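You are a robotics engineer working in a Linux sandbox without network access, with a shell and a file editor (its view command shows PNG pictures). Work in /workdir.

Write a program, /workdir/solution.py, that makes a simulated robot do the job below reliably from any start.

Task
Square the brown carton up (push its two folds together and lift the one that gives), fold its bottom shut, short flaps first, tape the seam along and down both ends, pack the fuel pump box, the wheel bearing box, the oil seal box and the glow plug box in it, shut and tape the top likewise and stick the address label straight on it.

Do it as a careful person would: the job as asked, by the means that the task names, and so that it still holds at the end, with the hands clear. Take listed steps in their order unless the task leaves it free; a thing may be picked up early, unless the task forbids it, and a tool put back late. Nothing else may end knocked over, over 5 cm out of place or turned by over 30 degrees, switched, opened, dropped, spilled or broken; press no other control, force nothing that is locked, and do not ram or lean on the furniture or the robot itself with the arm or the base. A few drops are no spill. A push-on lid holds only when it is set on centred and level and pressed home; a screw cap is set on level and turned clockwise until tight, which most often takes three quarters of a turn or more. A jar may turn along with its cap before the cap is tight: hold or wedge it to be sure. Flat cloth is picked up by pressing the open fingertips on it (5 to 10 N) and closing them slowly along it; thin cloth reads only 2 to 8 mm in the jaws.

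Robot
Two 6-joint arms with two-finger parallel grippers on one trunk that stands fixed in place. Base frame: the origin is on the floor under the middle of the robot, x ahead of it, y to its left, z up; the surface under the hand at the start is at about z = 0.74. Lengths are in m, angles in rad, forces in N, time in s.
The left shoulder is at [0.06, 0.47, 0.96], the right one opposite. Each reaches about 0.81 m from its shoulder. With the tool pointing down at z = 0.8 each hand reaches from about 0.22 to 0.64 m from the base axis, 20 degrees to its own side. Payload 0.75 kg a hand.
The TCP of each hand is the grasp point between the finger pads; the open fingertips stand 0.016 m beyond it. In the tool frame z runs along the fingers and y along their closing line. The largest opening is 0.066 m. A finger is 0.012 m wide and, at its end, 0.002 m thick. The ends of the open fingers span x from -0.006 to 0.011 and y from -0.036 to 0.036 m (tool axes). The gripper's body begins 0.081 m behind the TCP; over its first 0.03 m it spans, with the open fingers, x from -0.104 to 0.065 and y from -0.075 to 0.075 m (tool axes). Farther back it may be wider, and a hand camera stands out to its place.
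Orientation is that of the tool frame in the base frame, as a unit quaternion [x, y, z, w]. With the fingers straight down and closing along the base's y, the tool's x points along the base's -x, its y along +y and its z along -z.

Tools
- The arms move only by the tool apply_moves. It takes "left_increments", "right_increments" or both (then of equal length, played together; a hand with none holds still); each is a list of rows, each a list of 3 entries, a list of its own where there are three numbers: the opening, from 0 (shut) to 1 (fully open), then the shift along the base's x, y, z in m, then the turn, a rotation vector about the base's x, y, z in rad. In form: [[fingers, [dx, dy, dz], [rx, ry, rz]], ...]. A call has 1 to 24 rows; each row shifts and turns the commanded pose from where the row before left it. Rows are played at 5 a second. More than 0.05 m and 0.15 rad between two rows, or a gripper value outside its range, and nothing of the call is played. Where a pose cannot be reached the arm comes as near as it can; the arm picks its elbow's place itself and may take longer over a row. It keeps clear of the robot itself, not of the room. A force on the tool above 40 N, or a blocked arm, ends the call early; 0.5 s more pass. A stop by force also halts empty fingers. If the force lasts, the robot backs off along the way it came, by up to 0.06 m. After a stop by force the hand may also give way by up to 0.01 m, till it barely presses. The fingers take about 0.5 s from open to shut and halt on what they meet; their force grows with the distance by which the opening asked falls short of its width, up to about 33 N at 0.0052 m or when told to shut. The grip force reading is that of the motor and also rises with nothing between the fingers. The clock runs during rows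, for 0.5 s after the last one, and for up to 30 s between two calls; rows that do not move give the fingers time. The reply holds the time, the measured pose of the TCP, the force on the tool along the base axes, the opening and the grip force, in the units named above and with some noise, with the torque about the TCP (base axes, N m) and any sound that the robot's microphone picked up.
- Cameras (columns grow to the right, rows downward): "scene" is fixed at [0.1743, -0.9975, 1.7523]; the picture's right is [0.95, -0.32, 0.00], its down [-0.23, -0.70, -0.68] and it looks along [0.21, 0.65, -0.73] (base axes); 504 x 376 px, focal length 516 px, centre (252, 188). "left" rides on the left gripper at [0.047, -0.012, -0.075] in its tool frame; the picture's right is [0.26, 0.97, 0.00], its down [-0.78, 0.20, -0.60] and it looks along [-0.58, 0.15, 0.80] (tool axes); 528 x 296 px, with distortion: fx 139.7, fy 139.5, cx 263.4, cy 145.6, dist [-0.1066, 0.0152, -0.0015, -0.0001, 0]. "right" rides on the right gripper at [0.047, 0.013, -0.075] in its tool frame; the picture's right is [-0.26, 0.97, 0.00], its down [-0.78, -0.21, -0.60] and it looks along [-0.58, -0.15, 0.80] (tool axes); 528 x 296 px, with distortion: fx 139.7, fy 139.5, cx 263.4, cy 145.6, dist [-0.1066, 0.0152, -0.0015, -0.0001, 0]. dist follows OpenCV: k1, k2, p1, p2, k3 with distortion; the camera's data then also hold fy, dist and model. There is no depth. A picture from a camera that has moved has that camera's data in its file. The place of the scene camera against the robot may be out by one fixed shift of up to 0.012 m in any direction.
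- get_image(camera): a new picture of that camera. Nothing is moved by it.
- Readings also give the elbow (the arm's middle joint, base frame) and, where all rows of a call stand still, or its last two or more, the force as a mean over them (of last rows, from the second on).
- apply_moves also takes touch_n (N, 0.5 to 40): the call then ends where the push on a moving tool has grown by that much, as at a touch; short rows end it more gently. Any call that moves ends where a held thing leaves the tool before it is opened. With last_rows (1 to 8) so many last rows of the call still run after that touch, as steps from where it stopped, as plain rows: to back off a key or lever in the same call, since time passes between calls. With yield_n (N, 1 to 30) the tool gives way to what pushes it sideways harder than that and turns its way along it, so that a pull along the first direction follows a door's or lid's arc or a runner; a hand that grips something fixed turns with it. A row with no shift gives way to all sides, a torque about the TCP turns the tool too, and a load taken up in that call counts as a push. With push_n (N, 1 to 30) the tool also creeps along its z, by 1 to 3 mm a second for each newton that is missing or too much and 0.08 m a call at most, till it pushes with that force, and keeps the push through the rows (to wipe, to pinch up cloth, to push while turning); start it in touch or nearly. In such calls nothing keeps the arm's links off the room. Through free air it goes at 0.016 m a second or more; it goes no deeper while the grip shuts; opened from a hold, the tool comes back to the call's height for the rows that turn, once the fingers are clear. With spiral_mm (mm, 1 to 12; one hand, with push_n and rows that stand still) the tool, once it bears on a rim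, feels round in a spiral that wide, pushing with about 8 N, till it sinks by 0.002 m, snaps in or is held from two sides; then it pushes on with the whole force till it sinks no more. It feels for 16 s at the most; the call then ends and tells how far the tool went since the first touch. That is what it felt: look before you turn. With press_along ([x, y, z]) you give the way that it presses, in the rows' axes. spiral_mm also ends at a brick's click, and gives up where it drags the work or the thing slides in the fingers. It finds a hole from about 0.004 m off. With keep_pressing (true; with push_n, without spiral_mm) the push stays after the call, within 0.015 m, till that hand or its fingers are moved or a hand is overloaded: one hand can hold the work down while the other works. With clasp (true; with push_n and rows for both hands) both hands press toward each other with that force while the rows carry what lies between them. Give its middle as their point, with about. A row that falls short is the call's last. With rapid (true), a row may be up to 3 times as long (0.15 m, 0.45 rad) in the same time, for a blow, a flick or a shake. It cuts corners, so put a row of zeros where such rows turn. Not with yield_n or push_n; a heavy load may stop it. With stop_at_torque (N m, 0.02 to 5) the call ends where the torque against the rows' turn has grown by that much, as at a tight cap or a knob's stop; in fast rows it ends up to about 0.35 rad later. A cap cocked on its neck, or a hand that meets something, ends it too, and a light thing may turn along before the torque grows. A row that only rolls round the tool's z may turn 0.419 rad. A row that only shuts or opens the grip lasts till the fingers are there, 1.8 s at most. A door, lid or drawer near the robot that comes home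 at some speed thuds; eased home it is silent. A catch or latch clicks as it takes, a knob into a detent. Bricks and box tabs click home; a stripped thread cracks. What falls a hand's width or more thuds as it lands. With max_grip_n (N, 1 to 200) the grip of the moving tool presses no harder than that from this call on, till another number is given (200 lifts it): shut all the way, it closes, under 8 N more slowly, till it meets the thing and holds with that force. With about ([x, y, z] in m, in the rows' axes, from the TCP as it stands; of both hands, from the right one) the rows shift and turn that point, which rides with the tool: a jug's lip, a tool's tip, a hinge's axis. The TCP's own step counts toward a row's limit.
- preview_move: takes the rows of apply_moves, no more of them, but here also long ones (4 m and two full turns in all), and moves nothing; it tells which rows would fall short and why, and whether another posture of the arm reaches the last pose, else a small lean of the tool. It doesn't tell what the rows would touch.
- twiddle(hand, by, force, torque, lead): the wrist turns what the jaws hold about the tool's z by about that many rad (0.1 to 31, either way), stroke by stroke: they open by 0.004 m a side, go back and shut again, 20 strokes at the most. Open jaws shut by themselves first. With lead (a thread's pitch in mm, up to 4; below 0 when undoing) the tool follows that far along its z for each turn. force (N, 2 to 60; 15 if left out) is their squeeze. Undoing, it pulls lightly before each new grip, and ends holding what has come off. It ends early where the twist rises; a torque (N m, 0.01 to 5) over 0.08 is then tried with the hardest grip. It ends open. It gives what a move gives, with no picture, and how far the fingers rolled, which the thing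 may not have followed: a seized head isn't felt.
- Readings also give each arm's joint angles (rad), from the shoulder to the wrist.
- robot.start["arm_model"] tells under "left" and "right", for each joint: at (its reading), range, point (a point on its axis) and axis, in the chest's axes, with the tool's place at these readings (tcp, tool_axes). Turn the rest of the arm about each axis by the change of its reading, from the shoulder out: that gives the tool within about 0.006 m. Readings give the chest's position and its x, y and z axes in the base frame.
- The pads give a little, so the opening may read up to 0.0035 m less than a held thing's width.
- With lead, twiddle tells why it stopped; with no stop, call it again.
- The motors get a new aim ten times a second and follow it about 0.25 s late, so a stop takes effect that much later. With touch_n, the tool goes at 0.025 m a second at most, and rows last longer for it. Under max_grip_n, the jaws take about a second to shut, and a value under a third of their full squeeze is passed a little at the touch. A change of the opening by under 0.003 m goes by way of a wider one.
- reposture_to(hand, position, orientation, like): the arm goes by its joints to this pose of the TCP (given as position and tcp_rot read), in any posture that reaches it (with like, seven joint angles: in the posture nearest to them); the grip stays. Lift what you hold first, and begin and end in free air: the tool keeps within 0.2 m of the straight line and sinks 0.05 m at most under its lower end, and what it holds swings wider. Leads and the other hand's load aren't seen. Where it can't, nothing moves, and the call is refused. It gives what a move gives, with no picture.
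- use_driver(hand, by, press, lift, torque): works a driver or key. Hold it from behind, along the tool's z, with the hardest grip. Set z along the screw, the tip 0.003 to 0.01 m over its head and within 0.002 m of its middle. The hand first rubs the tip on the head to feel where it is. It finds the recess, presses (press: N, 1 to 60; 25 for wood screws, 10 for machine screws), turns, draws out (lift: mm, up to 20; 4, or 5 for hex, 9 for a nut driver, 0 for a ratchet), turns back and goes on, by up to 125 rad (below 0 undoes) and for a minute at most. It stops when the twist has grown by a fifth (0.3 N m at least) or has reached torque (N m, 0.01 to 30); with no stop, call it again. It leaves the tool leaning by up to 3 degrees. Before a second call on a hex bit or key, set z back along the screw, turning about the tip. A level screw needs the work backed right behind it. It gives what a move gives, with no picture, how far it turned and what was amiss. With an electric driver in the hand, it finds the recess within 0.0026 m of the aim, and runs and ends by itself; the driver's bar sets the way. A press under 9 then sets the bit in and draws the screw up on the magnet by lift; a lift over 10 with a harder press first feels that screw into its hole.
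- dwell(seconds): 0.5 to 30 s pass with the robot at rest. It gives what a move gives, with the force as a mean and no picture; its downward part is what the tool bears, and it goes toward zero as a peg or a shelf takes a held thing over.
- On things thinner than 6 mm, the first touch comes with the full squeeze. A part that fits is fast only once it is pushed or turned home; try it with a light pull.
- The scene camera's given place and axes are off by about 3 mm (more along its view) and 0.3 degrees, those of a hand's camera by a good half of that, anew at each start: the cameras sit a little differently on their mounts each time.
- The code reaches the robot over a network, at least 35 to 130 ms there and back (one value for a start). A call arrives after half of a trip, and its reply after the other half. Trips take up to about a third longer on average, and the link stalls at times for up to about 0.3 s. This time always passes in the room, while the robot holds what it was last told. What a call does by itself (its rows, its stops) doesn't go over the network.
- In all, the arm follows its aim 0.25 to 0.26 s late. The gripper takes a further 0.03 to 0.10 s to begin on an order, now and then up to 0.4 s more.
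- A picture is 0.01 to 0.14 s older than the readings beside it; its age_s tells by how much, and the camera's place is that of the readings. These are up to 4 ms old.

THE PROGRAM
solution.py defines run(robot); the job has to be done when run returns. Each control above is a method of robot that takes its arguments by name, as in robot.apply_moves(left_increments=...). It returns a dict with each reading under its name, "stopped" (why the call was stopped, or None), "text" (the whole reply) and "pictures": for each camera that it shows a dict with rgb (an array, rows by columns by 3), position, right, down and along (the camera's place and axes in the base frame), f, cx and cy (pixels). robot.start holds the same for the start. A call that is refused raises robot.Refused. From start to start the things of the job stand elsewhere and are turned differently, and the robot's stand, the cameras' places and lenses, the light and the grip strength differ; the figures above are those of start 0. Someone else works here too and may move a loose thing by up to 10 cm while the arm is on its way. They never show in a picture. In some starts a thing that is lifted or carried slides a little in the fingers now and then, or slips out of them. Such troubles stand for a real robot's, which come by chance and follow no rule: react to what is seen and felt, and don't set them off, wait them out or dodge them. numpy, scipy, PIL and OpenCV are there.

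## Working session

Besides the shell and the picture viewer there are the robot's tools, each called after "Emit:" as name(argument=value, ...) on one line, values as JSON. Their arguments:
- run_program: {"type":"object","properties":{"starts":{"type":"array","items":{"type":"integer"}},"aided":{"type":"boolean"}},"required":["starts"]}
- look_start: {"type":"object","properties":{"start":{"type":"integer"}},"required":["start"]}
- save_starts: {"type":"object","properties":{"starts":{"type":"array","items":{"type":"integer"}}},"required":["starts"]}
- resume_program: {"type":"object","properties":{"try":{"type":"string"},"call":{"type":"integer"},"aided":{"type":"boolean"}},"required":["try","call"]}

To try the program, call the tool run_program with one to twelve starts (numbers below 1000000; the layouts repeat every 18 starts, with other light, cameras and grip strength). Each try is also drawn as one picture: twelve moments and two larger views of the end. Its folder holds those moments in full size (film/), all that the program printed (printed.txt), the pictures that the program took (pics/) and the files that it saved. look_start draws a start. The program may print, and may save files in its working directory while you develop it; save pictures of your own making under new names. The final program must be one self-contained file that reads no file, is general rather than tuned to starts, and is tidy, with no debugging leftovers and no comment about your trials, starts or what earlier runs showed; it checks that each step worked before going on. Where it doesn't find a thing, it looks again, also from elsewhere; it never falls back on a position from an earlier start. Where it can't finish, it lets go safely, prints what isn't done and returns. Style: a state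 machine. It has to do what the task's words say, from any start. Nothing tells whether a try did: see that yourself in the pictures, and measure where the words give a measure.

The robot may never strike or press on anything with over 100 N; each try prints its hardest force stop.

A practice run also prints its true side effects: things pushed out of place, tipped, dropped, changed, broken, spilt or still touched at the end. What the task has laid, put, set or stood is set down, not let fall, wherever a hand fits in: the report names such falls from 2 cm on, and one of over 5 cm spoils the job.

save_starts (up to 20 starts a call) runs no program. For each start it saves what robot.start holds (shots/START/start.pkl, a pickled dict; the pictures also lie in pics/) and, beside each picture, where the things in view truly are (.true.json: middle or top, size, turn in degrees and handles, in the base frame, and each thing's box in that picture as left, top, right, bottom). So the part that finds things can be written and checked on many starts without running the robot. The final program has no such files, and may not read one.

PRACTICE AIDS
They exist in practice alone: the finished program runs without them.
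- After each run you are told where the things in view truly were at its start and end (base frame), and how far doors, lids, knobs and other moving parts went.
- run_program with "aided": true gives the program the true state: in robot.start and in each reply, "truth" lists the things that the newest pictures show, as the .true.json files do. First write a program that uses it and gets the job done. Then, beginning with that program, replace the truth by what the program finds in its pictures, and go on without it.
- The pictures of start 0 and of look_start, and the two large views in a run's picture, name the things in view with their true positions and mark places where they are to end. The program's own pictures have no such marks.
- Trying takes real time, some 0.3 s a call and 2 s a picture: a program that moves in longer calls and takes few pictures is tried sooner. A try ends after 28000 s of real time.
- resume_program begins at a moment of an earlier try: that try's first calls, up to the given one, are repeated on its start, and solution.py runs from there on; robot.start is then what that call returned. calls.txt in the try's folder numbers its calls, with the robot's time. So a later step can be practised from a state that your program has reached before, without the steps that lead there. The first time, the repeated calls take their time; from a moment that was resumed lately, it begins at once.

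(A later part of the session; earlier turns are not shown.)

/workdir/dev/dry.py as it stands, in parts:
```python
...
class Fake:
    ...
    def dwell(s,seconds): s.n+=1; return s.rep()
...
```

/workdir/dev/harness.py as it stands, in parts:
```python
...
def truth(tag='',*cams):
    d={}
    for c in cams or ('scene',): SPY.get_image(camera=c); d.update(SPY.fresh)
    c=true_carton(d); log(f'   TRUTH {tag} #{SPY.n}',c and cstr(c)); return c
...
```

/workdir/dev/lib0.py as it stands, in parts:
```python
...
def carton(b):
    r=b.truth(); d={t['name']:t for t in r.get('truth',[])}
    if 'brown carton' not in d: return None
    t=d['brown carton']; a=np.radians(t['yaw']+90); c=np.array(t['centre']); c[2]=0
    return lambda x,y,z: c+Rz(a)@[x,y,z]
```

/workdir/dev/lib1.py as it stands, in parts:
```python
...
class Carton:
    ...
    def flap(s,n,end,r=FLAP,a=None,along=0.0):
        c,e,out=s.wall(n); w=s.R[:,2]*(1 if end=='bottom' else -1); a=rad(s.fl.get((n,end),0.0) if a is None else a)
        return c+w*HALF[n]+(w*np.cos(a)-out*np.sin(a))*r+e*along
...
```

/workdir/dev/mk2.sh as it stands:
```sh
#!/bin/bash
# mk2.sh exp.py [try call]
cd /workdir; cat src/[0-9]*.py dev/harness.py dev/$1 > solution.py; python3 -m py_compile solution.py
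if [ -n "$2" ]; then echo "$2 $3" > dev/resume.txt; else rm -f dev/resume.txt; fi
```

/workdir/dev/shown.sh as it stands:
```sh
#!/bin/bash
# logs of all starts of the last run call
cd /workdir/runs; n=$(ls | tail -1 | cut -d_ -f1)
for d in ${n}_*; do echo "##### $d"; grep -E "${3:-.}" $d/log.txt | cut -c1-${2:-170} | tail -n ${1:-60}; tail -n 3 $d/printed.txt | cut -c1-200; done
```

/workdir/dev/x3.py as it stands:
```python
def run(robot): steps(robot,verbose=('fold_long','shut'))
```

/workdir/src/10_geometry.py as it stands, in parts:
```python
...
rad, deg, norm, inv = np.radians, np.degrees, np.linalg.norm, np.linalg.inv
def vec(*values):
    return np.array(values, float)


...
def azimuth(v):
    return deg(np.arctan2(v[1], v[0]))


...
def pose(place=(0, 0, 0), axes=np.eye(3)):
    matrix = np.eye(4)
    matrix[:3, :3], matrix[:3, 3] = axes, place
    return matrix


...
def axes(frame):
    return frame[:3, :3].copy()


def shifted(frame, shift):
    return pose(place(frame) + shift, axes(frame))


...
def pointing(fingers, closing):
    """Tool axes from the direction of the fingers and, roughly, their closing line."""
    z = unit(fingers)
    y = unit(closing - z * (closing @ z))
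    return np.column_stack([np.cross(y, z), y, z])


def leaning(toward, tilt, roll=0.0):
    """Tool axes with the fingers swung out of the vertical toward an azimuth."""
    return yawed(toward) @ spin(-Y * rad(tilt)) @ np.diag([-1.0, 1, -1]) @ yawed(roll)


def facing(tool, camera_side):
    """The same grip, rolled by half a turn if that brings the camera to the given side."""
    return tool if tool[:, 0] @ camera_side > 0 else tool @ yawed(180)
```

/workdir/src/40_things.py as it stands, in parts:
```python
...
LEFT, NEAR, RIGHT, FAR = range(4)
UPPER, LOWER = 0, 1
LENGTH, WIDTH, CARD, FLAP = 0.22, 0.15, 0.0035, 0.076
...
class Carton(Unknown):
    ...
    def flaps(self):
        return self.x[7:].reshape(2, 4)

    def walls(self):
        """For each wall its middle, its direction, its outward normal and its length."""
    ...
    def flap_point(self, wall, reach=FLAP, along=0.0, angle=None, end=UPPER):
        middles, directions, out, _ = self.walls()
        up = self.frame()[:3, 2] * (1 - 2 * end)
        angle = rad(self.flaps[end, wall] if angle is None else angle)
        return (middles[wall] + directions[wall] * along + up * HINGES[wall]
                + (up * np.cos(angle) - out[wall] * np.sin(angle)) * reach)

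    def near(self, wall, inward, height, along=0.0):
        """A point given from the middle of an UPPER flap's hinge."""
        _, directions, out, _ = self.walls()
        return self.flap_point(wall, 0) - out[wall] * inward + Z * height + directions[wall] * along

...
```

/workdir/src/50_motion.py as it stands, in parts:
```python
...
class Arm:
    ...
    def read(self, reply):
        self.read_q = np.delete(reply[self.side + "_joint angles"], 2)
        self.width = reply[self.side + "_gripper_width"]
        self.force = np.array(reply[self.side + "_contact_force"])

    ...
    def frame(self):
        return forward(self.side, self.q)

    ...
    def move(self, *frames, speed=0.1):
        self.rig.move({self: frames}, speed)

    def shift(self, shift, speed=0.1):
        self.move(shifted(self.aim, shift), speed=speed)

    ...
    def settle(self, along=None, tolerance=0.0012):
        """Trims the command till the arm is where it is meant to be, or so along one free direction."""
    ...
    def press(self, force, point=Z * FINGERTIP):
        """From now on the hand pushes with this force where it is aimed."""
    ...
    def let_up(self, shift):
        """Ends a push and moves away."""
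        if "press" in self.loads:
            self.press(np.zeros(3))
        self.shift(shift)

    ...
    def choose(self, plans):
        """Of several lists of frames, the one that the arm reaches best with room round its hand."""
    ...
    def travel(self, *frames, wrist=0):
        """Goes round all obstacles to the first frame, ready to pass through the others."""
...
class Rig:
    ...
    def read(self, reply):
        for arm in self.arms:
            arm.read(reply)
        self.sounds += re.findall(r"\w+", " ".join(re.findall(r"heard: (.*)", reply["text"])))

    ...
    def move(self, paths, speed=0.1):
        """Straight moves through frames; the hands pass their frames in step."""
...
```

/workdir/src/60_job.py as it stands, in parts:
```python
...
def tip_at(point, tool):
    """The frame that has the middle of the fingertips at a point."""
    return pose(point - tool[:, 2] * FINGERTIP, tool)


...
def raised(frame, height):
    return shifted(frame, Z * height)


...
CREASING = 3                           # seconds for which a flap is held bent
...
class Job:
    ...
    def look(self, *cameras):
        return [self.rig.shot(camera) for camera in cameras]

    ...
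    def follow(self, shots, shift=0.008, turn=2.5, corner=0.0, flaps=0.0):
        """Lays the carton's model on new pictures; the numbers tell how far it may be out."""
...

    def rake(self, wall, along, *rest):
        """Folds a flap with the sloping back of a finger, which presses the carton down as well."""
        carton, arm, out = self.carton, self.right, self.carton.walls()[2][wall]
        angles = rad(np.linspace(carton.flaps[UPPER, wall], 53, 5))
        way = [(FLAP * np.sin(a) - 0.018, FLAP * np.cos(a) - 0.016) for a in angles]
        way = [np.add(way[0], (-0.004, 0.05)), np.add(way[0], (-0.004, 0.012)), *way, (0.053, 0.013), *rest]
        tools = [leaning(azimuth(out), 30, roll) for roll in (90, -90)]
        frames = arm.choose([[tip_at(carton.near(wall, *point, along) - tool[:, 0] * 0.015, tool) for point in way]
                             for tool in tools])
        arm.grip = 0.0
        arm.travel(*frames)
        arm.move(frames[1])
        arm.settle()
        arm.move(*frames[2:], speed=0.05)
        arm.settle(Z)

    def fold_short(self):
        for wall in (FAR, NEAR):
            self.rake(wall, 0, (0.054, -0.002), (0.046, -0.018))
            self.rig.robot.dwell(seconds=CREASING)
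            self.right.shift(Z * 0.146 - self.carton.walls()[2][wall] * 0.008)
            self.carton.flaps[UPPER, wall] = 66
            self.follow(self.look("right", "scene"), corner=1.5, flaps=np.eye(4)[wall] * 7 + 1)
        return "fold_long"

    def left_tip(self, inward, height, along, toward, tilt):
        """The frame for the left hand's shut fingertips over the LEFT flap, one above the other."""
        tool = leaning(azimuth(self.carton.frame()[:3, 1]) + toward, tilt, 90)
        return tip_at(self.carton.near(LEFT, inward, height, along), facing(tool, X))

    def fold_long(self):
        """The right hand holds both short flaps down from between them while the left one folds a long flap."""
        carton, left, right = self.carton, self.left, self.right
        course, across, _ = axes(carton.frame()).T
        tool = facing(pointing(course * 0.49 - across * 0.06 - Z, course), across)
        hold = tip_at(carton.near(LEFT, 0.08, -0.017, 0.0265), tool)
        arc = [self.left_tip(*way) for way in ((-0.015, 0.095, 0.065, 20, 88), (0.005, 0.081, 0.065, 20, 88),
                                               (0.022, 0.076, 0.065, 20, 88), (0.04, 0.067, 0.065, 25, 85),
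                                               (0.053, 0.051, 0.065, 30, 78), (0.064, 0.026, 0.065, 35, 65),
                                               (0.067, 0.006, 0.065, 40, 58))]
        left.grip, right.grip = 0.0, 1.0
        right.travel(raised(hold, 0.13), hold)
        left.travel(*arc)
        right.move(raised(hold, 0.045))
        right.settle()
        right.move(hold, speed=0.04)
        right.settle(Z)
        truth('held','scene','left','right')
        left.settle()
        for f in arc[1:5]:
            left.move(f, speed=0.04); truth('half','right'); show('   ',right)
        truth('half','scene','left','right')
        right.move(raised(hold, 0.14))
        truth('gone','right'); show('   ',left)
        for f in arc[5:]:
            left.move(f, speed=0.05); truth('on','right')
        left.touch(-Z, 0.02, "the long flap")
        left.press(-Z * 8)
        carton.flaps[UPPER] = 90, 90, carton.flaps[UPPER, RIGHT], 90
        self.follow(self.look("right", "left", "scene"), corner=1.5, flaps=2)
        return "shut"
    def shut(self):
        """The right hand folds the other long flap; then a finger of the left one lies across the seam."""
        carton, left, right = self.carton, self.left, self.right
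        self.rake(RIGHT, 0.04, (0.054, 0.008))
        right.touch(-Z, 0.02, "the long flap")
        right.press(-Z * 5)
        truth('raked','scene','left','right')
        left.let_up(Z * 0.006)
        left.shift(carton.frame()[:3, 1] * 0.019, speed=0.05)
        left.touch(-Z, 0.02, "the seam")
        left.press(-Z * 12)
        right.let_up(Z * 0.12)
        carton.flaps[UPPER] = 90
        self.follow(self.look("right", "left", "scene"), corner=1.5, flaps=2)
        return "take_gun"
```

```bash
cd /workdir; python3 - <<'E'
s=open('src/60_job.py').read()
s=s.replace('across * 0.06 - Z','across * 0.035 - Z').replace("carton.near(LEFT, 0.08, -0.017, 0.0265)","carton.near(LEFT, 0.084, -0.018, 0.0265)")
i=s.index("        arc = [self.left_tip("); j=s.index("        left.grip, right.grip = 0.0, 1.0")
s=s[:i]+'''        rim = [(FLAP * np.sin(a) + 0.018, FLAP * np.cos(a) - 0.001) for a in rad(np.linspace(carton.flaps[UPPER, LEFT], 45, 5))]
        arc = [self.left_tip(*point, 0.08, 20, 88) for point in [np.add(rim[0], (-0.002, 0.025)), *rim]]
        arc += [self.left_tip(0.06, 0.032, 0.072, 30, 74), self.left_tip(0.061, 0.008, 0.065, 40, 58)]
'''+s[j:]
s=s.replace("arc[1:5]","arc[1:6]").replace("arc[5:]","arc[6:]").replace("right.move(raised(hold, 0.14))","right.move(raised(hold, 0.02), shifted(hold, across * 0.02 + Z * 0.06), shifted(hold, across * 0.02 + Z * 0.14))")
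s=s.replace("left.shift(carton.frame()[:3, 1] * 0.019, speed=0.05)","left.shift(carton.frame()[:3, 1] * 0.025, speed=0.05)")
open('src/60_job.py','w').write(s)
E
dev/mk2.sh x3.py 062_start4 139
```

```text
(no output)
```

Emit:
resume_program(try="062_start4", call=139, aided=true)

```text
start 4: the program ran to its end; ended at 261 s after 49 calls; force stops 0; side effects: sp carton front bottom is still touched; picture: runs/065_start4/film.png
truly, at the start (base frame, m): brown carton middle [0.475, -0.177, 0.742], turned -90.0 degrees; fuel pump box middle [0.499, 0.108, 0.76], turned -65.0 degrees; brown carton inside top [0.43, -0.177, 0.818], turned -90.0 degrees; wheel bearing box middle [0.361, -0.005, 0.752], turned 19.0 degrees; oil seal box middle [0.504, -0.023, 0.756], turned 6.0 degrees; glow plug box middle [0.37, 0.138, 0.754], turned -94.0 degrees; address label middle [0.61, 0.083, 0.815], turned -90.0 degrees; brown carton left bottom flap middle [0.39, -0.142, 0.748], turned to 0.0 degrees (shut 90.0, open 0.0); brown carton front bottom flap middle [0.386, -0.177, 0.742], turned to 0.0 degrees (shut 90.0, open 0.0); brown carton back bottom flap middle [0.386, -0.327, 0.751], turned to 0.0 degrees (shut 90.0, open 0.0); brown carton left wall middle [0.475, -0.142, 0.748], turned to 2.0 degrees (shut 90.0, open 0.0); brown carton back wall middle [0.475, -0.327, 0.751], turned to 178.0 degrees (shut 90.0, open 0.0); brown carton left top flap middle [0.56, -0.142, 0.748], turned to 0.0 degrees (shut 90.0, open 0.0); brown carton front top flap middle [0.564, -0.177, 0.742], turned to 0.0 degrees (shut 90.0, open 0.0); brown carton back top flap middle [0.564, -0.327, 0.751], turned to 0.0 degrees (shut 90.0, open 0.0)
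truly, at the end (base frame, m): brown carton middle [0.461, -0.139, 0.864], turned 152.0 degrees; fuel pump box middle [0.499, 0.108, 0.76], turned -65.0 degrees; brown carton inside top [0.427, -0.203, 0.915], turned 152.0 degrees; wheel bearing box middle [0.361, -0.005, 0.752], turned 19.0 degrees; oil seal box middle [0.504, -0.023, 0.756], turned 6.0 degrees; glow plug box middle [0.37, 0.138, 0.754], turned -94.0 degrees; address label middle [0.61, 0.083, 0.815], turned -90.0 degrees; brown carton right bottom flap middle [0.359, -0.169, 0.917], turned to 90.0 degrees (shut 90.0, open 0.0); brown carton right wall middle [0.324, -0.153, 0.871], turned to 87.4 degrees (shut 90.0, open 0.0); brown carton back bottom flap middle [0.386, -0.268, 0.966], turned to -5.5 degrees (shut 90.0, open 0.0); brown carton front bottom flap middle [0.446, -0.169, 0.917], turned to 90.3 degrees (shut 90.0, open 0.0); brown carton back wall middle [0.384, -0.272, 0.878], turned to 92.6 degrees (shut 90.0, open 0.0); brown carton left bottom flap middle [0.491, -0.235, 0.917], turned to 90.0 degrees (shut 90.0, open 0.0); brown carton back top flap middle [0.381, -0.279, 0.789], turned to 0.0 degrees (shut 90.0, open 0.0); brown carton front top flap middle [0.454, -0.153, 0.777], turned to 10.8 degrees (shut 90.0, open 0.0); label feeder middle [0.636, 0.083, 0.777], turned -90.0 degrees
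truly, parts that move: brown carton left bottom flap turns from 90 (shut) to 0 (open) degrees: 0 at the start, 0 to 93 on the way, 90 at the end; brown carton front bottom flap turns from 90 (shut) to 0 (open) degrees: 0 at the start, -1.3 to 90.3 on the way, 90.3 at the end; brown carton back bottom flap turns from 90 (shut) to 0 (open) degrees: 0 at the start, -5.5 to 0 on the way, -5.5 at the end; brown carton left wall turns from 90 (shut) to 0 (open) degrees: 2 at the start, 2 to 87.5 on the way, 87.4 at the end; brown carton back wall turns from 90 (shut) to 0 (open) degrees: 178 at the start, 92.5 to 178 on the way, 92.6 at the end; brown carton left top flap turns from 90 (shut) to 0 (open) degrees: 0 at the start, -0.2 to 0 on the way, -0.2 at the end; brown carton front top flap turns from 90 (shut) to 0 (open) degrees: 0 at the start, -1.3 to 10.8 on the way, 10.8 at the end; brown carton back top flap turns from 90 (shut) to 0 (open) degrees: 0 at the start, 0 to 4.7 on the way, 0 at the end
```

```bash
cd /workdir; dev/shown.sh 60 200
```

```text
##### 065_start4
    travel:284 #140 r (382,-217,1041) e(-0,1,-2) r(-0,0,-0) F(3,2,1) w66.0 lee0.42
    travel:285 #143 l (364,-114,1019) e(0,-1,1) r(-0,-0,0) F(-2,3,2) w0.0 lee0.53
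    move:286 #144 r (384,-219,957) e(1,-1,-2) r(-0,-0,0) F(-0,1,1) w66.0 lee0.66
    settle:287 #147 r (383,-218,958) e(1,0,0) r(0,-0,-0) F(3,1,-1) w66.0 lee0.66
    move:288 #148 r (384,-216,918) e(1,3,4) r(1,-0,-0) F(-0,2,4) w65.6 lee0.78
    settle:289 #152 r (386,-215,916) e(3,3,2) r(1,-1,0) F(0,0,2) w66.0 lee0.79
   TRUTH held #155 o(411,-220,866) az153 w(0.00,-0.00,1.00) th88 U(-1,90,-6,90) L(1,0,0,0)
    settle:291 #159 l (364,-113,1015) e(0,1,-3) r(0,0,0) F(3,-4,-2) w0.0 lee0.53
    move:293 #160 l (365,-112,1002) e(2,3,9) r(-1,-0,1) F(0,0,5) w0.0 lee0.51
   TRUTH half #161 o(411,-220,866) az153 w(0.00,-0.00,1.00) th88 U(-1,90,-6,89) L(1,0,0,0)
    #161 r (386,-215,916) e(3,3,3) r(1,-1,0) F(-0,1,2) w66.0 lee0.79
    move:293 #162 l (363,-125,1002) e(7,3,11) r(-1,-1,1) F(-3,5,4) w0.0 lee0.48
   TRUTH half #163 o(412,-221,866) az153 w(0.00,-0.00,1.00) th87 U(7,90,-6,89) L(0,0,1,0)
    #163 r (387,-215,917) e(4,3,4) r(1,-1,0) F(0,-1,1) w66.0 lee0.79
    move:293 #164 l (359,-135,1000) e(10,5,13) r(-1,-1,1) F(-2,7,4) w0.0 lee0.46
   TRUTH half #165 o(412,-225,866) az152 w(0.00,-0.00,1.00) th87 U(13,90,-6,89) L(-1,0,3,-0)
    #165 r (388,-215,917) e(5,3,4) r(1,-1,-0) F(-1,-0,2) w66.0 lee0.79
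    move:293 #166 l (354,-149,998) e(11,4,18) r(-2,-1,1) F(-2,6,7) w0.0 lee0.43
   TRUTH half #167 o(411,-230,866) az153 w(-0.00,-0.00,1.00) th87 U(20,90,-6,88) L(-1,0,5,-0)
    #167 r (388,-215,917) e(5,3,4) r(1,-1,-0) F(-1,-1,0) w66.0 lee0.79
    move:293 #168 l (349,-159,993) e(12,4,23) r(-2,-1,1) F(-0,5,9) w0.0 lee0.40
   TRUTH half #169 o(411,-230,866) az153 w(0.00,-0.00,1.00) th87 U(29,89,-6,88) L(-1,0,5,-0)
    #169 r (388,-216,917) e(5,2,4) r(1,-1,-0) F(-0,-0,2) w66.0 lee0.79
   TRUTH half #172 o(411,-230,866) az153 w(0.00,-0.00,1.00) th87 U(30,89,-6,88) L(-1,0,5,-0)
    move:295 #173 r (373,-234,1055) e(-1,2,1) r(0,-1,0) F(1,0,-1) w66.0 lee0.41
   TRUTH gone #174 o(411,-230,866) az153 w(0.00,-0.00,1.00) th87 U(30,80,-6,88) L(-1,0,5,-0)
    #174 l (348,-159,993) e(11,3,23) r(-2,-1,1) F(0,3,8) w0.0 lee0.40
    move:298 #175 l (350,-157,990) e(2,-0,36) r(-3,-1,0) F(1,-2,11) w0.0 lee0.52
   TRUTH on #176 o(412,-228,867) az153 w(-0.00,0.00,1.00) th87 U(30,80,-6,88) L(0,0,3,-0)
    move:298 #177 l (348,-167,952) e(-3,-4,18) r(-2,-1,-0) F(-1,2,6) w0.0 lee0.33
   TRUTH on #178 o(422,-209,869) az153 w(0.03,0.05,1.00) th87 U(71,88,-6,89) L(10,0,0,-0)
TROUBLE fold_long the left hand did not meet the long flap
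 #185 l (346,-166,927) e(-5,-3,14) r(-1,-1,-0) F(0,-2,7) w0.0 lee0.29
 #185 r (374,-235,1058) e(0,1,4) r(1,-1,-0) F(2,0,-2) w66.0 lee0.41
   TRUTH trouble #188 o(423,-206,871) az152 w(0.04,0.08,1.00) th87 U(90,90,-6,90) L(11,0,0,-0)
```

```bash
cd /workdir; python3 - <<'E'
s=open('src/60_job.py').read()
i=s.index("    def rake(self, wall, along")
s=s[:i]+'''    def rake(self, wall, along, *rest):
        """Folds a flap with the sloping back of a finger, which presses the carton down as well.

        rest: the fingertip's way on from there, as distance inward, height and the hand's tilt."""
        carton, arm, out = self.carton, self.right, self.carton.walls()[2][wall]
        angles = rad(np.linspace(carton.flaps[UPPER, wall], 53, 5))
        way = [(FLAP * np.sin(a) - 0.018, FLAP * np.cos(a) - 0.016, 30) for a in angles]
        way = [np.add(way[0], (-0.004, 0.05, 0)), np.add(way[0], (-0.004, 0.012, 0)), *way, *rest]
        frames = arm.choose([[tip_at(carton.near(wall, inward, height, along), leaning(azimuth(out), tilt, roll))
                              @ pose(X * -0.015) for inward, height, tilt in way] for roll in (90, -90)])
        arm.grip = 0.0
        arm.travel(*frames)
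        arm.move(frames[1])
        arm.settle()
        return frames[2:]

    def fold_short(self):
        for wall in (FAR, NEAR):
            self.right.move(*self.rake(wall, 0, (0.053, 0.013, 30), (0.054, -0.002, 30), (0.046, -0.018, 30)), speed=0.05)
            self.right.settle(Z)
            self.rig.robot.dwell(seconds=CREASING)
            self.right.shift(Z * 0.146 - self.carton.walls()[2][wall] * 0.008)
            self.carton.flaps[UPPER, wall] = 66
            self.follow(self.look("right", "scene"), corner=1.5, flaps=np.eye(4)[wall] * 7 + 1)
        return "fold_long"

    def on_rim(self, *angles):
        """Frames in which the back of the left hand's lower finger lies on the LEFT flap's rim."""
        def frame(angle):
            tool = leaning(azimuth(self.carton.frame()[:3, 1]) + 25, np.interp(angle, (45, 90), (88, 63)), 90)
            tool = facing(tool, X)
            return pose(self.carton.flap_point(LEFT, FLAP, 0.076, angle), tool) @ pose(Y * 0.008 * np.sign(tool[2, 1]))

        return [frame(angle) for angle in angles]

    def fold_long(self):
        """The right hand holds both short flaps down from between them while the left one folds a long flap."""
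        carton, left, right = self.carton, self.left, self.right
        course, across, _ = axes(carton.frame()).T
        tool = facing(pointing(course * 0.49 - across * 0.035 - Z, course), across)
        hold = tip_at(carton.near(LEFT, 0.084, -0.019, 0.0265), tool)
        arc = self.on_rim(*np.linspace(carton.flaps[UPPER, LEFT], 45, 5), 60, 75, 88)
        left.grip, right.grip = 0.0, 1.0
        right.travel(raised(hold, 0.13), hold)
        left.travel(raised(arc[0], 0.025), *arc)
        right.move(raised(hold, 0.045))
        right.settle()
        right.move(hold, speed=0.04)
        right.settle(Z)
        left.move(raised(arc[0], 0.006))
        left.settle()
        left.move(arc[0])
        left.press(across * 1.5 - Z * 7)
        truth('held','right')
        for f in arc[1:5]:
            left.move(f, speed=0.04); truth('half','right')
        right.move(raised(hold, 0.02), shifted(hold, across * 0.02 + Z * 0.06), shifted(hold, across * 0.02 + Z * 0.14))
        left.press(-Z * 7)
        truth('gone','right')
        for f in arc[5:]:
            left.move(f, speed=0.05); truth('on','right')
        left.press(np.zeros(3))
        left.move(*arc[:3:-1], raised(arc[4], 0.04), speed=0.05)
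        carton.flaps[UPPER] = 51, 88, carton.flaps[UPPER, RIGHT], 88
        self.follow(self.look("right", "left", "scene"), corner=1.5, flaps=vec(6, 3, 2, 3))
        return "shut"

    def shut(self):
        """The right hand folds the other long flap; then a finger of the left one lies across the seam."""
        carton, left, right = self.carton, self.left, self.right
        way = self.rake(RIGHT, 0.04, (0.051, 0.014, 20), (0.053, 0.002, 8))
        right.move(way[0])
        right.press(-Z * 6)
        for f in way[1:]:
            right.move(f, speed=0.05); truth('raked','left')
        right.press(-Z * 9)
        carton.flaps[UPPER, RIGHT] = 90
        self.follow(self.look("right", "left", "scene"), corner=1.5, flaps=2)
        arc = self.on_rim(*np.linspace(carton.flaps[UPPER, LEFT], 90, 4))
        left.move(raised(arc[0], 0.008))
        left.settle()
        left.move(*arc[:2], speed=0.05)
        left.press(-Z * 5)
        left.move(*arc[2:], speed=0.05)
        left.press(-Z * 14)
        truth('both','left','right')
        right.let_up(Z * 0.12)
        carton.flaps[UPPER] = 90
        self.follow(self.look("right", "left", "scene"), corner=1.5, flaps=2)
        return "take_gun"
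'''
open('src/60_job.py','w').write(s)
E
dev/mk2.sh x3.py 062_start4 139
```

```text
(no output)
```

Emit:
resume_program(try="062_start4", call=139, aided=true)

```text
start 4: the program ran to its end; ended at 293 s after 77 calls; force stops 0; side effects: sp carton back bottom is still touched; sp carton front bottom is still touched; picture: runs/066_start4/film.png
truly, at the start (base frame, m): brown carton middle [0.475, -0.177, 0.742], turned -90.0 degrees; fuel pump box middle [0.499, 0.108, 0.76], turned -65.0 degrees; brown carton inside top [0.43, -0.177, 0.818], turned -90.0 degrees; wheel bearing box middle [0.361, -0.005, 0.752], turned 19.0 degrees; oil seal box middle [0.504, -0.023, 0.756], turned 6.0 degrees; glow plug box middle [0.37, 0.138, 0.754], turned -94.0 degrees; address label middle [0.61, 0.083, 0.815], turned -90.0 degrees; brown carton left bottom flap middle [0.39, -0.142, 0.748], turned to 0.0 degrees (shut 90.0, open 0.0); brown carton front bottom flap middle [0.386, -0.177, 0.742], turned to 0.0 degrees (shut 90.0, open 0.0); brown carton back bottom flap middle [0.386, -0.327, 0.751], turned to 0.0 degrees (shut 90.0, open 0.0); brown carton left wall middle [0.475, -0.142, 0.748], turned to 2.0 degrees (shut 90.0, open 0.0); brown carton back wall middle [0.475, -0.327, 0.751], turned to 178.0 degrees (shut 90.0, open 0.0); brown carton left top flap middle [0.56, -0.142, 0.748], turned to 0.0 degrees (shut 90.0, open 0.0); brown carton front top flap middle [0.564, -0.177, 0.742], turned to 0.0 degrees (shut 90.0, open 0.0); brown carton back top flap middle [0.564, -0.327, 0.751], turned to 0.0 degrees (shut 90.0, open 0.0)
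truly, at the end (base frame, m): brown carton middle [0.447, -0.152, 0.866], turned 152.0 degrees; fuel pump box middle [0.499, 0.108, 0.76], turned -65.0 degrees; brown carton inside top [0.41, -0.22, 0.911], turned 152.0 degrees; wheel bearing box middle [0.361, -0.005, 0.752], turned 19.0 degrees; oil seal box middle [0.504, -0.023, 0.756], turned 6.0 degrees; address label middle [0.61, 0.083, 0.815], turned -90.0 degrees; brown carton right bottom flap middle [0.345, -0.185, 0.913], turned to 90.0 degrees (shut 90.0, open 0.0); brown carton right wall middle [0.311, -0.167, 0.866], turned to 89.6 degrees (shut 90.0, open 0.0); brown carton back bottom flap middle [0.391, -0.254, 0.917], turned to 90.3 degrees (shut 90.0, open 0.0); brown carton front bottom flap middle [0.429, -0.186, 0.917], turned to 89.5 degrees (shut 90.0, open 0.0); brown carton back wall middle [0.373, -0.287, 0.866], turned to 90.4 degrees (shut 90.0, open 0.0); brown carton left bottom flap middle [0.475, -0.255, 0.913], turned to 90.0 degrees (shut 90.0, open 0.0); brown carton back top flap middle [0.373, -0.287, 0.778], turned to 0.5 degrees (shut 90.0, open 0.0); brown carton front top flap middle [0.446, -0.153, 0.778], turned to 1.8 degrees (shut 90.0, open 0.0); label feeder middle [0.636, 0.083, 0.777], turned -90.0 degrees; red tape gun middle [0.514, -0.593, 0.769], turned 10.0 degrees
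truly, parts that move: brown carton left bottom flap turns from 90 (shut) to 0 (open) degrees: 0 at the start, 0 to 93.5 on the way, 90 at the end; brown carton front bottom flap turns from 90 (shut) to 0 (open) degrees: 0 at the start, -1.3 to 90 on the way, 89.5 at the end; brown carton back bottom flap turns from 90 (shut) to 0 (open) degrees: 0 at the start, -7.3 to 90.3 on the way, 90.3 at the end; brown carton left wall turns from 90 (shut) to 0 (open) degrees: 2 at the start, 2 to 89.9 on the way, 89.9 at the end; brown carton back wall turns from 90 (shut) to 0 (open) degrees: 178 at the start, 90.1 to 178 on the way, 90.4 at the end; brown carton left top flap turns from 90 (shut) to 0 (open) degrees: 0 at the start, -0.2 to 0 on the way, -0.2 at the end; brown carton front top flap turns from 90 (shut) to 0 (open) degrees: 0 at the start, -0.1 to 3.9 on the way, 1.8 at the end; brown carton back top flap turns from 90 (shut) to 0 (open) degrees: 0 at the start, -4.2 to 5 on the way, 0.5 at the end
```

```bash
cd /workdir; dev/shown.sh 70 200
```

```text
##### 066_start4
    travel:287 #140 r (382,-217,1041) e(-0,1,-1) r(-0,0,-0) F(3,2,1) w66.0 lee0.42
    travel:288 #143 l (370,-121,1026) e(-3,-4,-0) r(0,-0,-0) F(-2,4,0) w0.0 lee0.55
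    move:289 #144 r (384,-219,956) e(1,-1,-2) r(-0,-0,0) F(0,1,1) w66.0 lee0.66
    settle:290 #148 r (383,-219,958) e(0,-1,1) r(-0,-0,-0) F(3,2,-1) w66.0 lee0.67
    move:291 #149 r (385,-217,918) e(2,1,5) r(0,-1,-0) F(-1,1,4) w65.6 lee0.78
    settle:292 #150 r (386,-217,913) e(3,1,0) r(0,-1,-0) F(-0,1,4) w65.6 lee0.80
    move:293 #151 l (371,-122,1008) e(-2,-5,1) r(-0,-0,-0) F(1,-1,2) w0.0 lee0.52
    settle:294 #154 l (373,-117,1007) e(1,0,0) r(-0,-0,-0) F(2,-2,-2) w0.0 lee0.53
    move:295 #155 l (373,-114,1003) e(1,3,2) r(-0,0,0) F(1,0,1) w0.0 lee0.53
    press:296 #156 l (373,-113,1000) e(0,4,-1) r(-0,1,0) F(2,-2,9) w0.0 lee0.53
   TRUTH held #157 o(410,-220,866) az153 w(-0.00,0.00,1.00) th88 U(-1,95,-6,93) L(0,0,0,0)
    move:299 #158 l (365,-128,999) e(-1,2,-0) r(0,-0,-0) F(-2,5,7) w0.0 lee0.50
   TRUTH half #159 o(411,-221,866) az152 w(0.00,-0.00,1.00) th87 U(10,95,-6,93) L(0,0,0,0)
    move:299 #160 l (358,-142,996) e(-1,1,1) r(0,-0,-0) F(-3,8,6) w0.0 lee0.48
   TRUTH half #161 o(410,-222,866) az153 w(0.00,0.00,1.00) th87 U(22,95,-6,93) L(0,0,1,0)
    move:299 #162 l (352,-153,989) e(-1,1,1) r(0,0,-0) F(-2,6,5) w0.0 lee0.45
   TRUTH half #163 o(410,-221,866) az153 w(-0.00,0.00,1.00) th87 U(33,95,-6,93) L(-0,0,1,0)
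    move:299 #164 l (345,-166,979) e(-2,-1,-0) r(0,-0,-0) F(-0,4,6) w0.0 lee0.41
   TRUTH half #165 o(410,-222,866) az152 w(-0.00,0.00,1.00) th87 U(47,95,-6,94) L(-0,0,1,0)
    move:300 #166 r (375,-234,1056) e(1,2,3) r(0,-1,-0) F(-0,-0,-2) w66.0 lee0.42
    press:301 #167 l (346,-166,977) e(-2,-1,-2) r(-0,-0,-0) F(-2,1,5) w0.0 lee0.40
   TRUTH gone #168 o(410,-222,866) az153 w(0.00,-0.00,1.00) th87 U(47,84,-6,89) L(-0,0,1,0)
    move:304 #169 l (340,-176,961) e(-1,0,-1) r(0,0,-0) F(-2,4,7) w0.0 lee0.40
   TRUTH on #170 o(411,-220,866) az153 w(0.00,-0.00,1.00) th87 U(62,86,-6,89) L(1,0,1,0)
    move:304 #171 l (336,-184,942) e(-2,1,-3) r(0,0,0) F(-2,3,5) w0.0 lee0.37
   TRUTH on #172 o(410,-220,867) az153 w(-0.00,0.00,1.00) th87 U(77,88,-6,89) L(1,0,-0,0)
    move:304 #173 l (335,-187,924) e(-2,1,-3) r(0,0,-0) F(-1,3,5) w0.0 lee0.34
   TRUTH on #174 o(411,-220,866) az152 w(0.00,-0.00,1.00) th88 U(90,90,-6,90) L(1,0,-0,0)
    press:305 #175 l (336,-188,927) e(-1,-0,-0) r(0,0,-0) F(-2,3,2) w0.0 lee0.34
    move:306 #176 l (349,-162,1025) e(1,3,7) r(-0,-0,0) F(0,0,-2) w0.0 lee0.49
  follow #179 o(410,-223,866) az152 w(0.00,-0.00,1.00) th88 U(46,84,-6,89) L(1,0,1,0) | q0.59 e(-3,-3,0) r(-0,-0,0) th-0 U(0,4,1,-0)
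=== shut at call 179 t=259 cpu=1
    travel:255 #181 r (408,-335,1040) e(1,-1,-1) r(-0,0,0) F(-2,-2,-0) w0.0 lee0.23
    move:256 #182 r (408,-335,1003) e(-0,0,0) r(-0,0,-0) F(0,0,1) w0.0 lee0.34
    settle:257 #182 r (408,-335,1003) e(-0,0,0) r(-0,0,-0) F(0,0,1) w0.0 lee0.34
    move:315 #183 r (409,-333,994) e(-0,-1,4) r(-0,0,0) F(-0,-0,8) w0.0 lee0.36
    press:316 #184 r (410,-333,994) e(0,-1,3) r(-0,0,-0) F(-0,-2,15) w0.0 lee0.36
    move:318 #185 r (420,-315,995) e(1,-0,5) r(0,0,-0) F(-4,-4,13) w0.0 lee0.32
   TRUTH raked #186 o(414,-216,866) az152 w(0.00,0.00,1.00) th88 U(45,84,5,88) L(1,0,-4,-0)
    move:318 #187 r (428,-298,991) e(2,0,7) r(0,-0,-0) F(-2,-2,16) w0.0 lee0.30
   TRUTH raked #188 o(414,-215,866) az151 w(0.00,-0.00,1.00) th89 U(43,85,19,88) L(1,0,-4,-0)
    move:318 #189 r (435,-285,975) e(1,-1,1) r(0,-0,-0) F(-0,-0,10) w0.0 lee0.30
   TRUTH raked #190 o(407,-225,866) az152 w(0.00,0.00,1.00) th90 U(42,86,43,86) L(1,0,5,-0)
    move:318 #191 r (440,-274,959) e(0,-2,-1) r(-0,1,-0) F(-4,-3,8) w0.0 lee0.30
   TRUTH raked #192 o(410,-218,866) az152 w(0.00,0.00,1.00) th90 U(42,88,56,87) L(1,0,-1,-0)
    move:318 #193 r (444,-269,945) e(1,-2,-1) r(-0,0,-0) F(1,-0,7) w0.0 lee0.52
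   TRUTH raked #194 o(411,-217,866) az151 w(0.00,0.00,1.00) th90 U(42,89,77,89) L(1,0,-2,-0)
    move:318 #195 r (443,-270,935) e(1,-2,0) r(-0,0,-0) F(1,-1,8) w0.0 lee0.79
   TRUTH raked #196 o(411,-217,866) az151 w(0.00,0.00,1.00) th90 U(42,90,90,90) L(1,0,-2,-0)
    press:319 #197 r (442,-270,935) e(-0,-2,0) r(0,0,-0) F(-0,0,9) w0.0 lee0.79
  follow #200 o(411,-217,866) az152 w(0.00,0.00,1.00) th90 U(42,90,90,90) L(4,0,-1,-0) | q0.47 e(-4,-2,0) r(0,-0,-0) th-1 U(4,-0,-2,-3)
    move:323 #201 l (351,-162,994) e(-0,3,9) r(-1,-0,-0) F(-2,3,2) w0.0 lee0.43
    settle:324 #205 l (350,-165,984) e(-2,0,-2) r(0,0,-0) F(2,-2,-1) w0.0 lee0.41
    move:325 #206 l (347,-177,965) e(1,-1,3) r(-1,0,-0) F(-1,5,2) w0.0 lee0.38
    press:326 #207 l (346,-179,958) e(-1,-3,-4) r(0,-0,-0) F(-1,-1,2) w0.0 lee0.37
    move:327 #208 l (341,-187,924) e(-1,-1,-0) r(-0,0,-0) F(-3,7,7) w0.0 lee0.31
    press:328 #209 l (340,-188,925) e(-1,-2,0) r(-0,0,-1) F(-3,8,16) w0.0 lee0.31
   TRUTH both #211 o(410,-219,866) az152 w(0.00,-0.00,1.00) th90 U(90,90,90,90) L(3,0,-0,-0)
    let_up:330 #213 r (443,-269,1055) e(0,-1,-0) r(0,0,-0) F(-3,-2,-1) w0.0 lee0.41
  follow #216 o(410,-220,866) az152 w(0.00,-0.00,1.00) th90 U(90,90,90,90) L(2,0,0,-0) | q0.44 e(-2,-2,0) r(-0,-0,1) th-2 U(-1,-3,-1,-2)
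=== take_gun at call 216 t=292 cpu=3
```

```bash
cd /workdir; ls -lt dev/*.py | head -30 | awk '{print $6,$7,$8,$9}' | tr '\n' ';'; echo; grep -l -i "roller\|gun" dev/*.py; grep -l -i "rip" runs/*/log.txt runs/*/printed.txt 2>/dev/null | head -20
```

```text
Dec 24 00:09 dev/x3.py;Dec 24 00:09 dev/harness.py;Dec 23 23:57 dev/ana.py;Dec 23 22:22 dev/dry2.py;Dec 23 22:09 dev/x2.py;Dec 23 21:51 dev/offl.py;Dec 23 21:46 dev/x1.py;Dec 23 21:28 dev/g7.py;Dec 23 21:27 dev/lib1.py;Dec 23 21:25 dev/pnp.py;Dec 23 21:25 dev/vis0.py;Dec 23 20:58 dev/s3.py;Dec 23 20:52 dev/s2.py;Dec 23 20:38 dev/g6.py;Dec 23 20:38 dev/s1.py;Dec 23 20:34 dev/off.py;Dec 23 20:31 dev/g5.py;Dec 23 20:29 dev/g4.py;Dec 23 20:26 dev/g3.py;Dec 23 20:20 dev/g2.py;Dec 23 20:18 dev/g1.py;Dec 23 20:15 dev/f3.py;Dec 23 20:11 dev/f1.py;Dec 23 20:09 dev/f2.py;Dec 23 19:57 dev/e8.py;Dec 23 19:51 dev/e7.py;Dec 23 19:47 dev/e6.py;Dec 23 19:43 dev/e5.py;Dec 23 19:38 dev/e4.py;Dec 23 19:38 dev/lib0.py;
dev/dry2.py
dev/e5.py
dev/e6.py
dev/e7.py
dev/e8.py
dev/harness.py
dev/offl.py
dev/s3.py
dev/x1.py
runs/008_start0/log.txt
runs/017_start1/log.txt
runs/043_start1/log.txt
runs/044_start1/log.txt
runs/045_start1/log.txt
runs/046_start1/log.txt
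runs/047_start1/log.txt
runs/002_start1/printed.txt
```

```bash
cd /workdir; for r in 044 045 046 047; do echo "#### $r"; awk '/^def run/{p=1} p' runs/${r}_start1/solution.py | cut -c1-200; done; echo; cut -c1-190 runs/047_start1/log.txt | tail -40; ls runs/047_start1/pics runs/046_start1/pics | tr '\n' ' '
```

```text
#### 044
def run(robot):
    b=Bot(robot); y=-0.141
    def to(x,z,gam,**k): b.move(right=gunpose(b,V(x,y,z),gunaxes(gam)),**k)
    b.move(left=[(b.cmd['left'][0]+Z*0.07,),(V(0.33,0.02,0.98),tool(-85,85,0))],step=0.02,turn=0.1); guninfo(b,'left off',('scene','left')); b.mark('left off')
    print([k for k in b.last])
    b.by('right',-X*0.05,step=0.006); guninfo(b,'drag',('left',))
    b.by('right',Z*0.035,step=0.006); guninfo(b,'lift',('left',))
    b.by('right',Z*0.03,step=0.006); guninfo(b,'lift',('left',))
    b.by('right',Z*0.03-X*0.03,step=0.006); guninfo(b,'lift',('left','scene'))
#### 045
def run(robot):
    b=Bot(robot); y=-0.141
    def to(x,z,gam,**k): b.move(right=gunpose(b,V(x,y,z),gunaxes(gam)),**k)
    guninfo(b,'start',('left',))
    for g in (20,10,0,-10,-20,-30):
        to(0.330,0.928,g,turn=0.05); guninfo(b,str(g),('left',),fit=False)
    to(0.31,0.96,-30,step=0.01); guninfo(b,'up',('left',),fit=False)
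    to(0.30,1.0,-30,step=0.01); guninfo(b,'up',('left','scene'),fit=False)
#### 046
def run(robot):
    b=Bot(robot); y=-0.141
    def to(x,z,gam,**k): b.move(right=gunpose(b,V(x,y,z),gunaxes(gam)),**k)
    b.move(left=(V(0.24,0.03,0.95),tool(-90,88,180-180)),step=0.02,turn=0.1)
    guninfo(b,'start',('left',))
    for x,z in ((0.25,0.928),(0.225,0.928),(0.205,0.925),(0.20,0.905),(0.20,0.885),(0.21,0.87),(0.22,0.865)):
        to(x,z,30,step=0.006); guninfo(b,str(x),('left',),fit=False)
    to(0.19,0.87,30,step=0.01); guninfo(b,'off',('left','scene'),fit=False)
#### 047
def run(robot):
    b=Bot(robot); y=-0.138
    def to(x,z,gam,**k): b.move(right=gunpose(b,V(x,y,z),gunaxes(gam)),**k)
    guninfo(b,'start',('left',))
    R=side_hand(-80,62,X); P=lambda z: tip(V(0.33,-0.072,z),R)
    b.move(left=[(P(0.98)+Y*0.03,R),(P(0.97),R)],step=0.02,turn=0.1); b.settle(left=(P(0.955),R),n=1)
    b.by('left',-Z*0.055,step=0.008); guninfo(b,'brace',('left','scene'))
    b.by('left',X*0.09,step=0.006); c=guninfo(b,'dragged',('left','scene')); b.mark('dragged')
    xw=c.o[0]-0.1135; y=c.o[1]-0.002
    for x,z in ((0.01,0.928),(-0.02,0.925),(-0.022,0.905),(-0.012,0.885),(-0.008,0.865)):
        to(xw+x,z,30,step=0.006); guninfo(b,str(x),('left',),fit=False)
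    b.mark('down')
    for g in (20,10,0):
        to(xw-0.02,0.865,g,step=0.006,turn=0.05); guninfo(b,str(g),('left',),fit=False)
    to(xw-0.06,0.87,10,step=0.01); guninfo(b,'off',('left','scene'),fit=False)

   TRUTH brace #249 o(341,-133,866) u(-1.00,-0.02,-0.00) az-179 w(-0.00,-0.00,1.00) th=88.9 bb=90 bt=9 fb=90 ft=-2 lb=90 lt=-1 rb=90 [8 1]
   GUN roller (333,-144,929) X(0.54,-0.01,-0.84) Z(-0.02,-1.00,0.00) in hand (-152,-18,125) pivot 40 T(-0.14,-0.51,-0.09)
 #250 l (393,-79,935) e(-25,-16,17) r(-1,-0,-3) F(-6,0,13) w0.0 
   TRUTH dragged #252 o(342,-133,866) u(-1.00,-0.01,0.00) az-179 w(0.00,-0.00,1.00) th=88.9 bb=90 bt=9 fb=90 ft=-2 lb=90 lt=-1 rb=90 [9 1]
   GUN roller (329,-143,929) X(0.54,-0.01,-0.84) Z(-0.02,-1.00,0.00) in hand (-151,-19,125) pivot 40 T(0.09,-0.46,0.14)
=== dragged at call 252
      NOTE heard: rip, rip, rip
 #253 r (174,-135,1112) e(3,0,-0) r(-1,-1,0) F(2,1,3) w21.6 
   TRUTH 0.01 #254 o(342,-132,866) u(-1.00,-0.01,0.00) az-179 w(0.00,-0.00,1.00) th=88.9 bb=90 bt=9 fb=90 ft=-1 lb=90 lt=-1 rb=90 [8 1]
   GUN roller (245,-134,930) X(0.52,0.01,-0.85) Z(0.02,-1.00,-0.00) in hand (-148,-18,126) pivot 41 T(0.10,-0.42,0.04)
   PATH  right 0.01 (1.45,-0.59,2.23,-0.37,0.59,3.04)
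 #255 r (141,-135,1098) e(0,-0,-11) r(-2,1,-1) F(1,2,-2) w21.6 
   TRUTH -0.02 #256 o(342,-132,866) u(-1.00,-0.01,0.00) az-179 w(0.00,-0.00,1.00) th=88.9 bb=90 bt=9 fb=90 ft=-1 lb=90 lt=-1 rb=90 [8 1]
   GUN roller (199,-139,911) X(0.46,-0.02,-0.89) Z(-0.01,-1.00,0.02) in hand (-148,-25,126) pivot 40 T(0.08,0.23,0.01)
   PATH  right -0.06 (1.46,-0.58,2.29,-0.43,0.53,3.12)
 #257 r (138,-137,1080) e(-0,-2,-10) r(-2,1,-0) F(-0,1,-2) w21.6 
   TRUTH -0.022 #258 o(342,-132,866) u(-1.00,-0.01,0.00) az-179 w(0.00,-0.00,1.00) th=88.9 bb=90 bt=9 fb=90 ft=-1 lb=90 lt=-1 rb=90 [8 1]
   GUN roller (197,-140,893) X(0.46,-0.01,-0.89) Z(0.01,-1.00,0.02) in hand (-147,-24,126) pivot 41 T(-0.10,0.18,0.02)
   PATH  right -0.02 (1.41,-0.57,2.34,-0.41,0.44,3.08)
 #259 r (146,-137,1061) e(-3,-2,-9) r(-1,1,-0) F(-0,-0,-2) w21.6 
   TRUTH -0.012 #260 o(342,-132,866) u(-1.00,-0.01,0.00) az-179 w(0.00,-0.00,1.00) th=88.9 bb=90 bt=9 fb=90 ft=-1 lb=90 lt=-1 rb=90 [8 1]
   GUN roller (204,-140,874) X(0.46,-0.01,-0.89) Z(0.01,-1.00,0.02) in hand (-148,-25,125) pivot 40 T(-0.06,0.23,-0.07)
   PATH  right -0.05 (1.39,-0.54,2.40,-0.44,0.36,3.11)
 #261 r (147,-136,1045) e(-5,-1,-5) r(-1,1,0) F(-2,-0,-0) w21.6 
   TRUTH -0.008 #262 o(343,-131,866) u(-1.00,-0.02,0.00) az-179 w(0.00,0.00,1.00) th=88.9 bb=90 bt=9 fb=90 lb=90 lt=-1 rb=90 [8 1]
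   GUN roller (202,-135,857) X(0.45,0.01,-0.89) Z(0.02,-1.00,0.00) in hand (-147,-28,126) pivot 41 T(-0.15,0.35,-0.07)
=== down at call 262
 #263 r (164,-137,1048) e(-9,-2,-11) r(-1,1,1) F(-3,0,-1) w21.6 
   TRUTH 20 #264 o(349,-129,866) u(-1.00,-0.03,0.00) az-178 w(0.00,0.00,1.00) th=88.9 bb=90 bt=9 fb=90 ft=1 lb=90 lt=-1 rb=90 [8 1]
   GUN roller (188,-140,852) X(0.28,-0.01,-0.96) Z(0.03,-1.00,0.02) in hand (-150,-27,124) pivot 40 T(0.10,0.22,-0.02)
 #265 r (191,-132,1060) e(-16,4,-2) r(0,2,2) F(-8,-1,5) w21.6 
   TRUTH 10 #266 o(349,-129,866) u(-1.00,-0.03,0.00) az-178 w(0.00,0.00,1.00) th=88.9 bb=90 bt=9 fb=90 ft=1 lb=90 lt=-1 rb=90 [8 1]
   GUN roller (174,-140,863) X(0.09,-0.03,-1.00) Z(0.05,-1.00,0.03) in hand (-156,-30,118) pivot 38 T(-0.10,0.63,-0.10)
 #267 r (223,-127,1068) e(-19,8,9) r(2,2,1) F(-9,-2,14) w22.4 
   TRUTH 0 #268 o(349,-129,866) u(-1.00,-0.03,0.00) az-178 w(0.00,-0.00,1.00) th=88.9 bb=90 bt=9 fb=90 ft=1 lb=90 lt=-1 rb=90 [8 0]
   GUN roller (165,-128,878) X(-0.13,-0.02,-0.99) Z(-0.09,-0.99,0.04) in hand (-153,-38,119) pivot 37 T(0.00,0.73,0.00)
      NOTE heard: snap
 #269 r (167,-135,1052) e(-1,-0,-14) r(-2,1,-0) F(1,2,-4) w22.0 
   TRUTH off #271 o(349,-129,866) u(-1.00,-0.03,0.00) az-178 w(0.00,-0.00,1.00) th=88.9 bb=90 bt=9 fb=90 ft=1 lb=90 lt=-1 rb=90 [8 0]
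   GUN roller (150,-146,856) X(0.08,-0.05,-0.99) Z(-0.01,-1.00,0.05) in hand (-153,-31,120) pivot 39 T(-0.03,0.15,0.07)
runs/046_start1/pics: 294_left.json 294_left.png 296_left.json 296_left.png 298_left.json 298_left.png 300_left.json 300_left.png 302_left.json 302_left.png  runs/047_start1/pics: 294_left.json 294_left.png 295_left.json 295_left.png 299_left.json 299_left.png 300_scene.json 300_scene.png 302_left.json 302_left.png 303_scene.json 303_scene.png 305_left.json 305_left.png 307_left.json 307_left.png 309_left.json 309_left.png 311_left.json 311_left.png 313_left.json 313_left.png 315_left.json 315_left.png 317_left.json 317_left.png 319_left.json 319_left.png 321_left.json 321_left.png 322_scene.json 322_scene.png 
```

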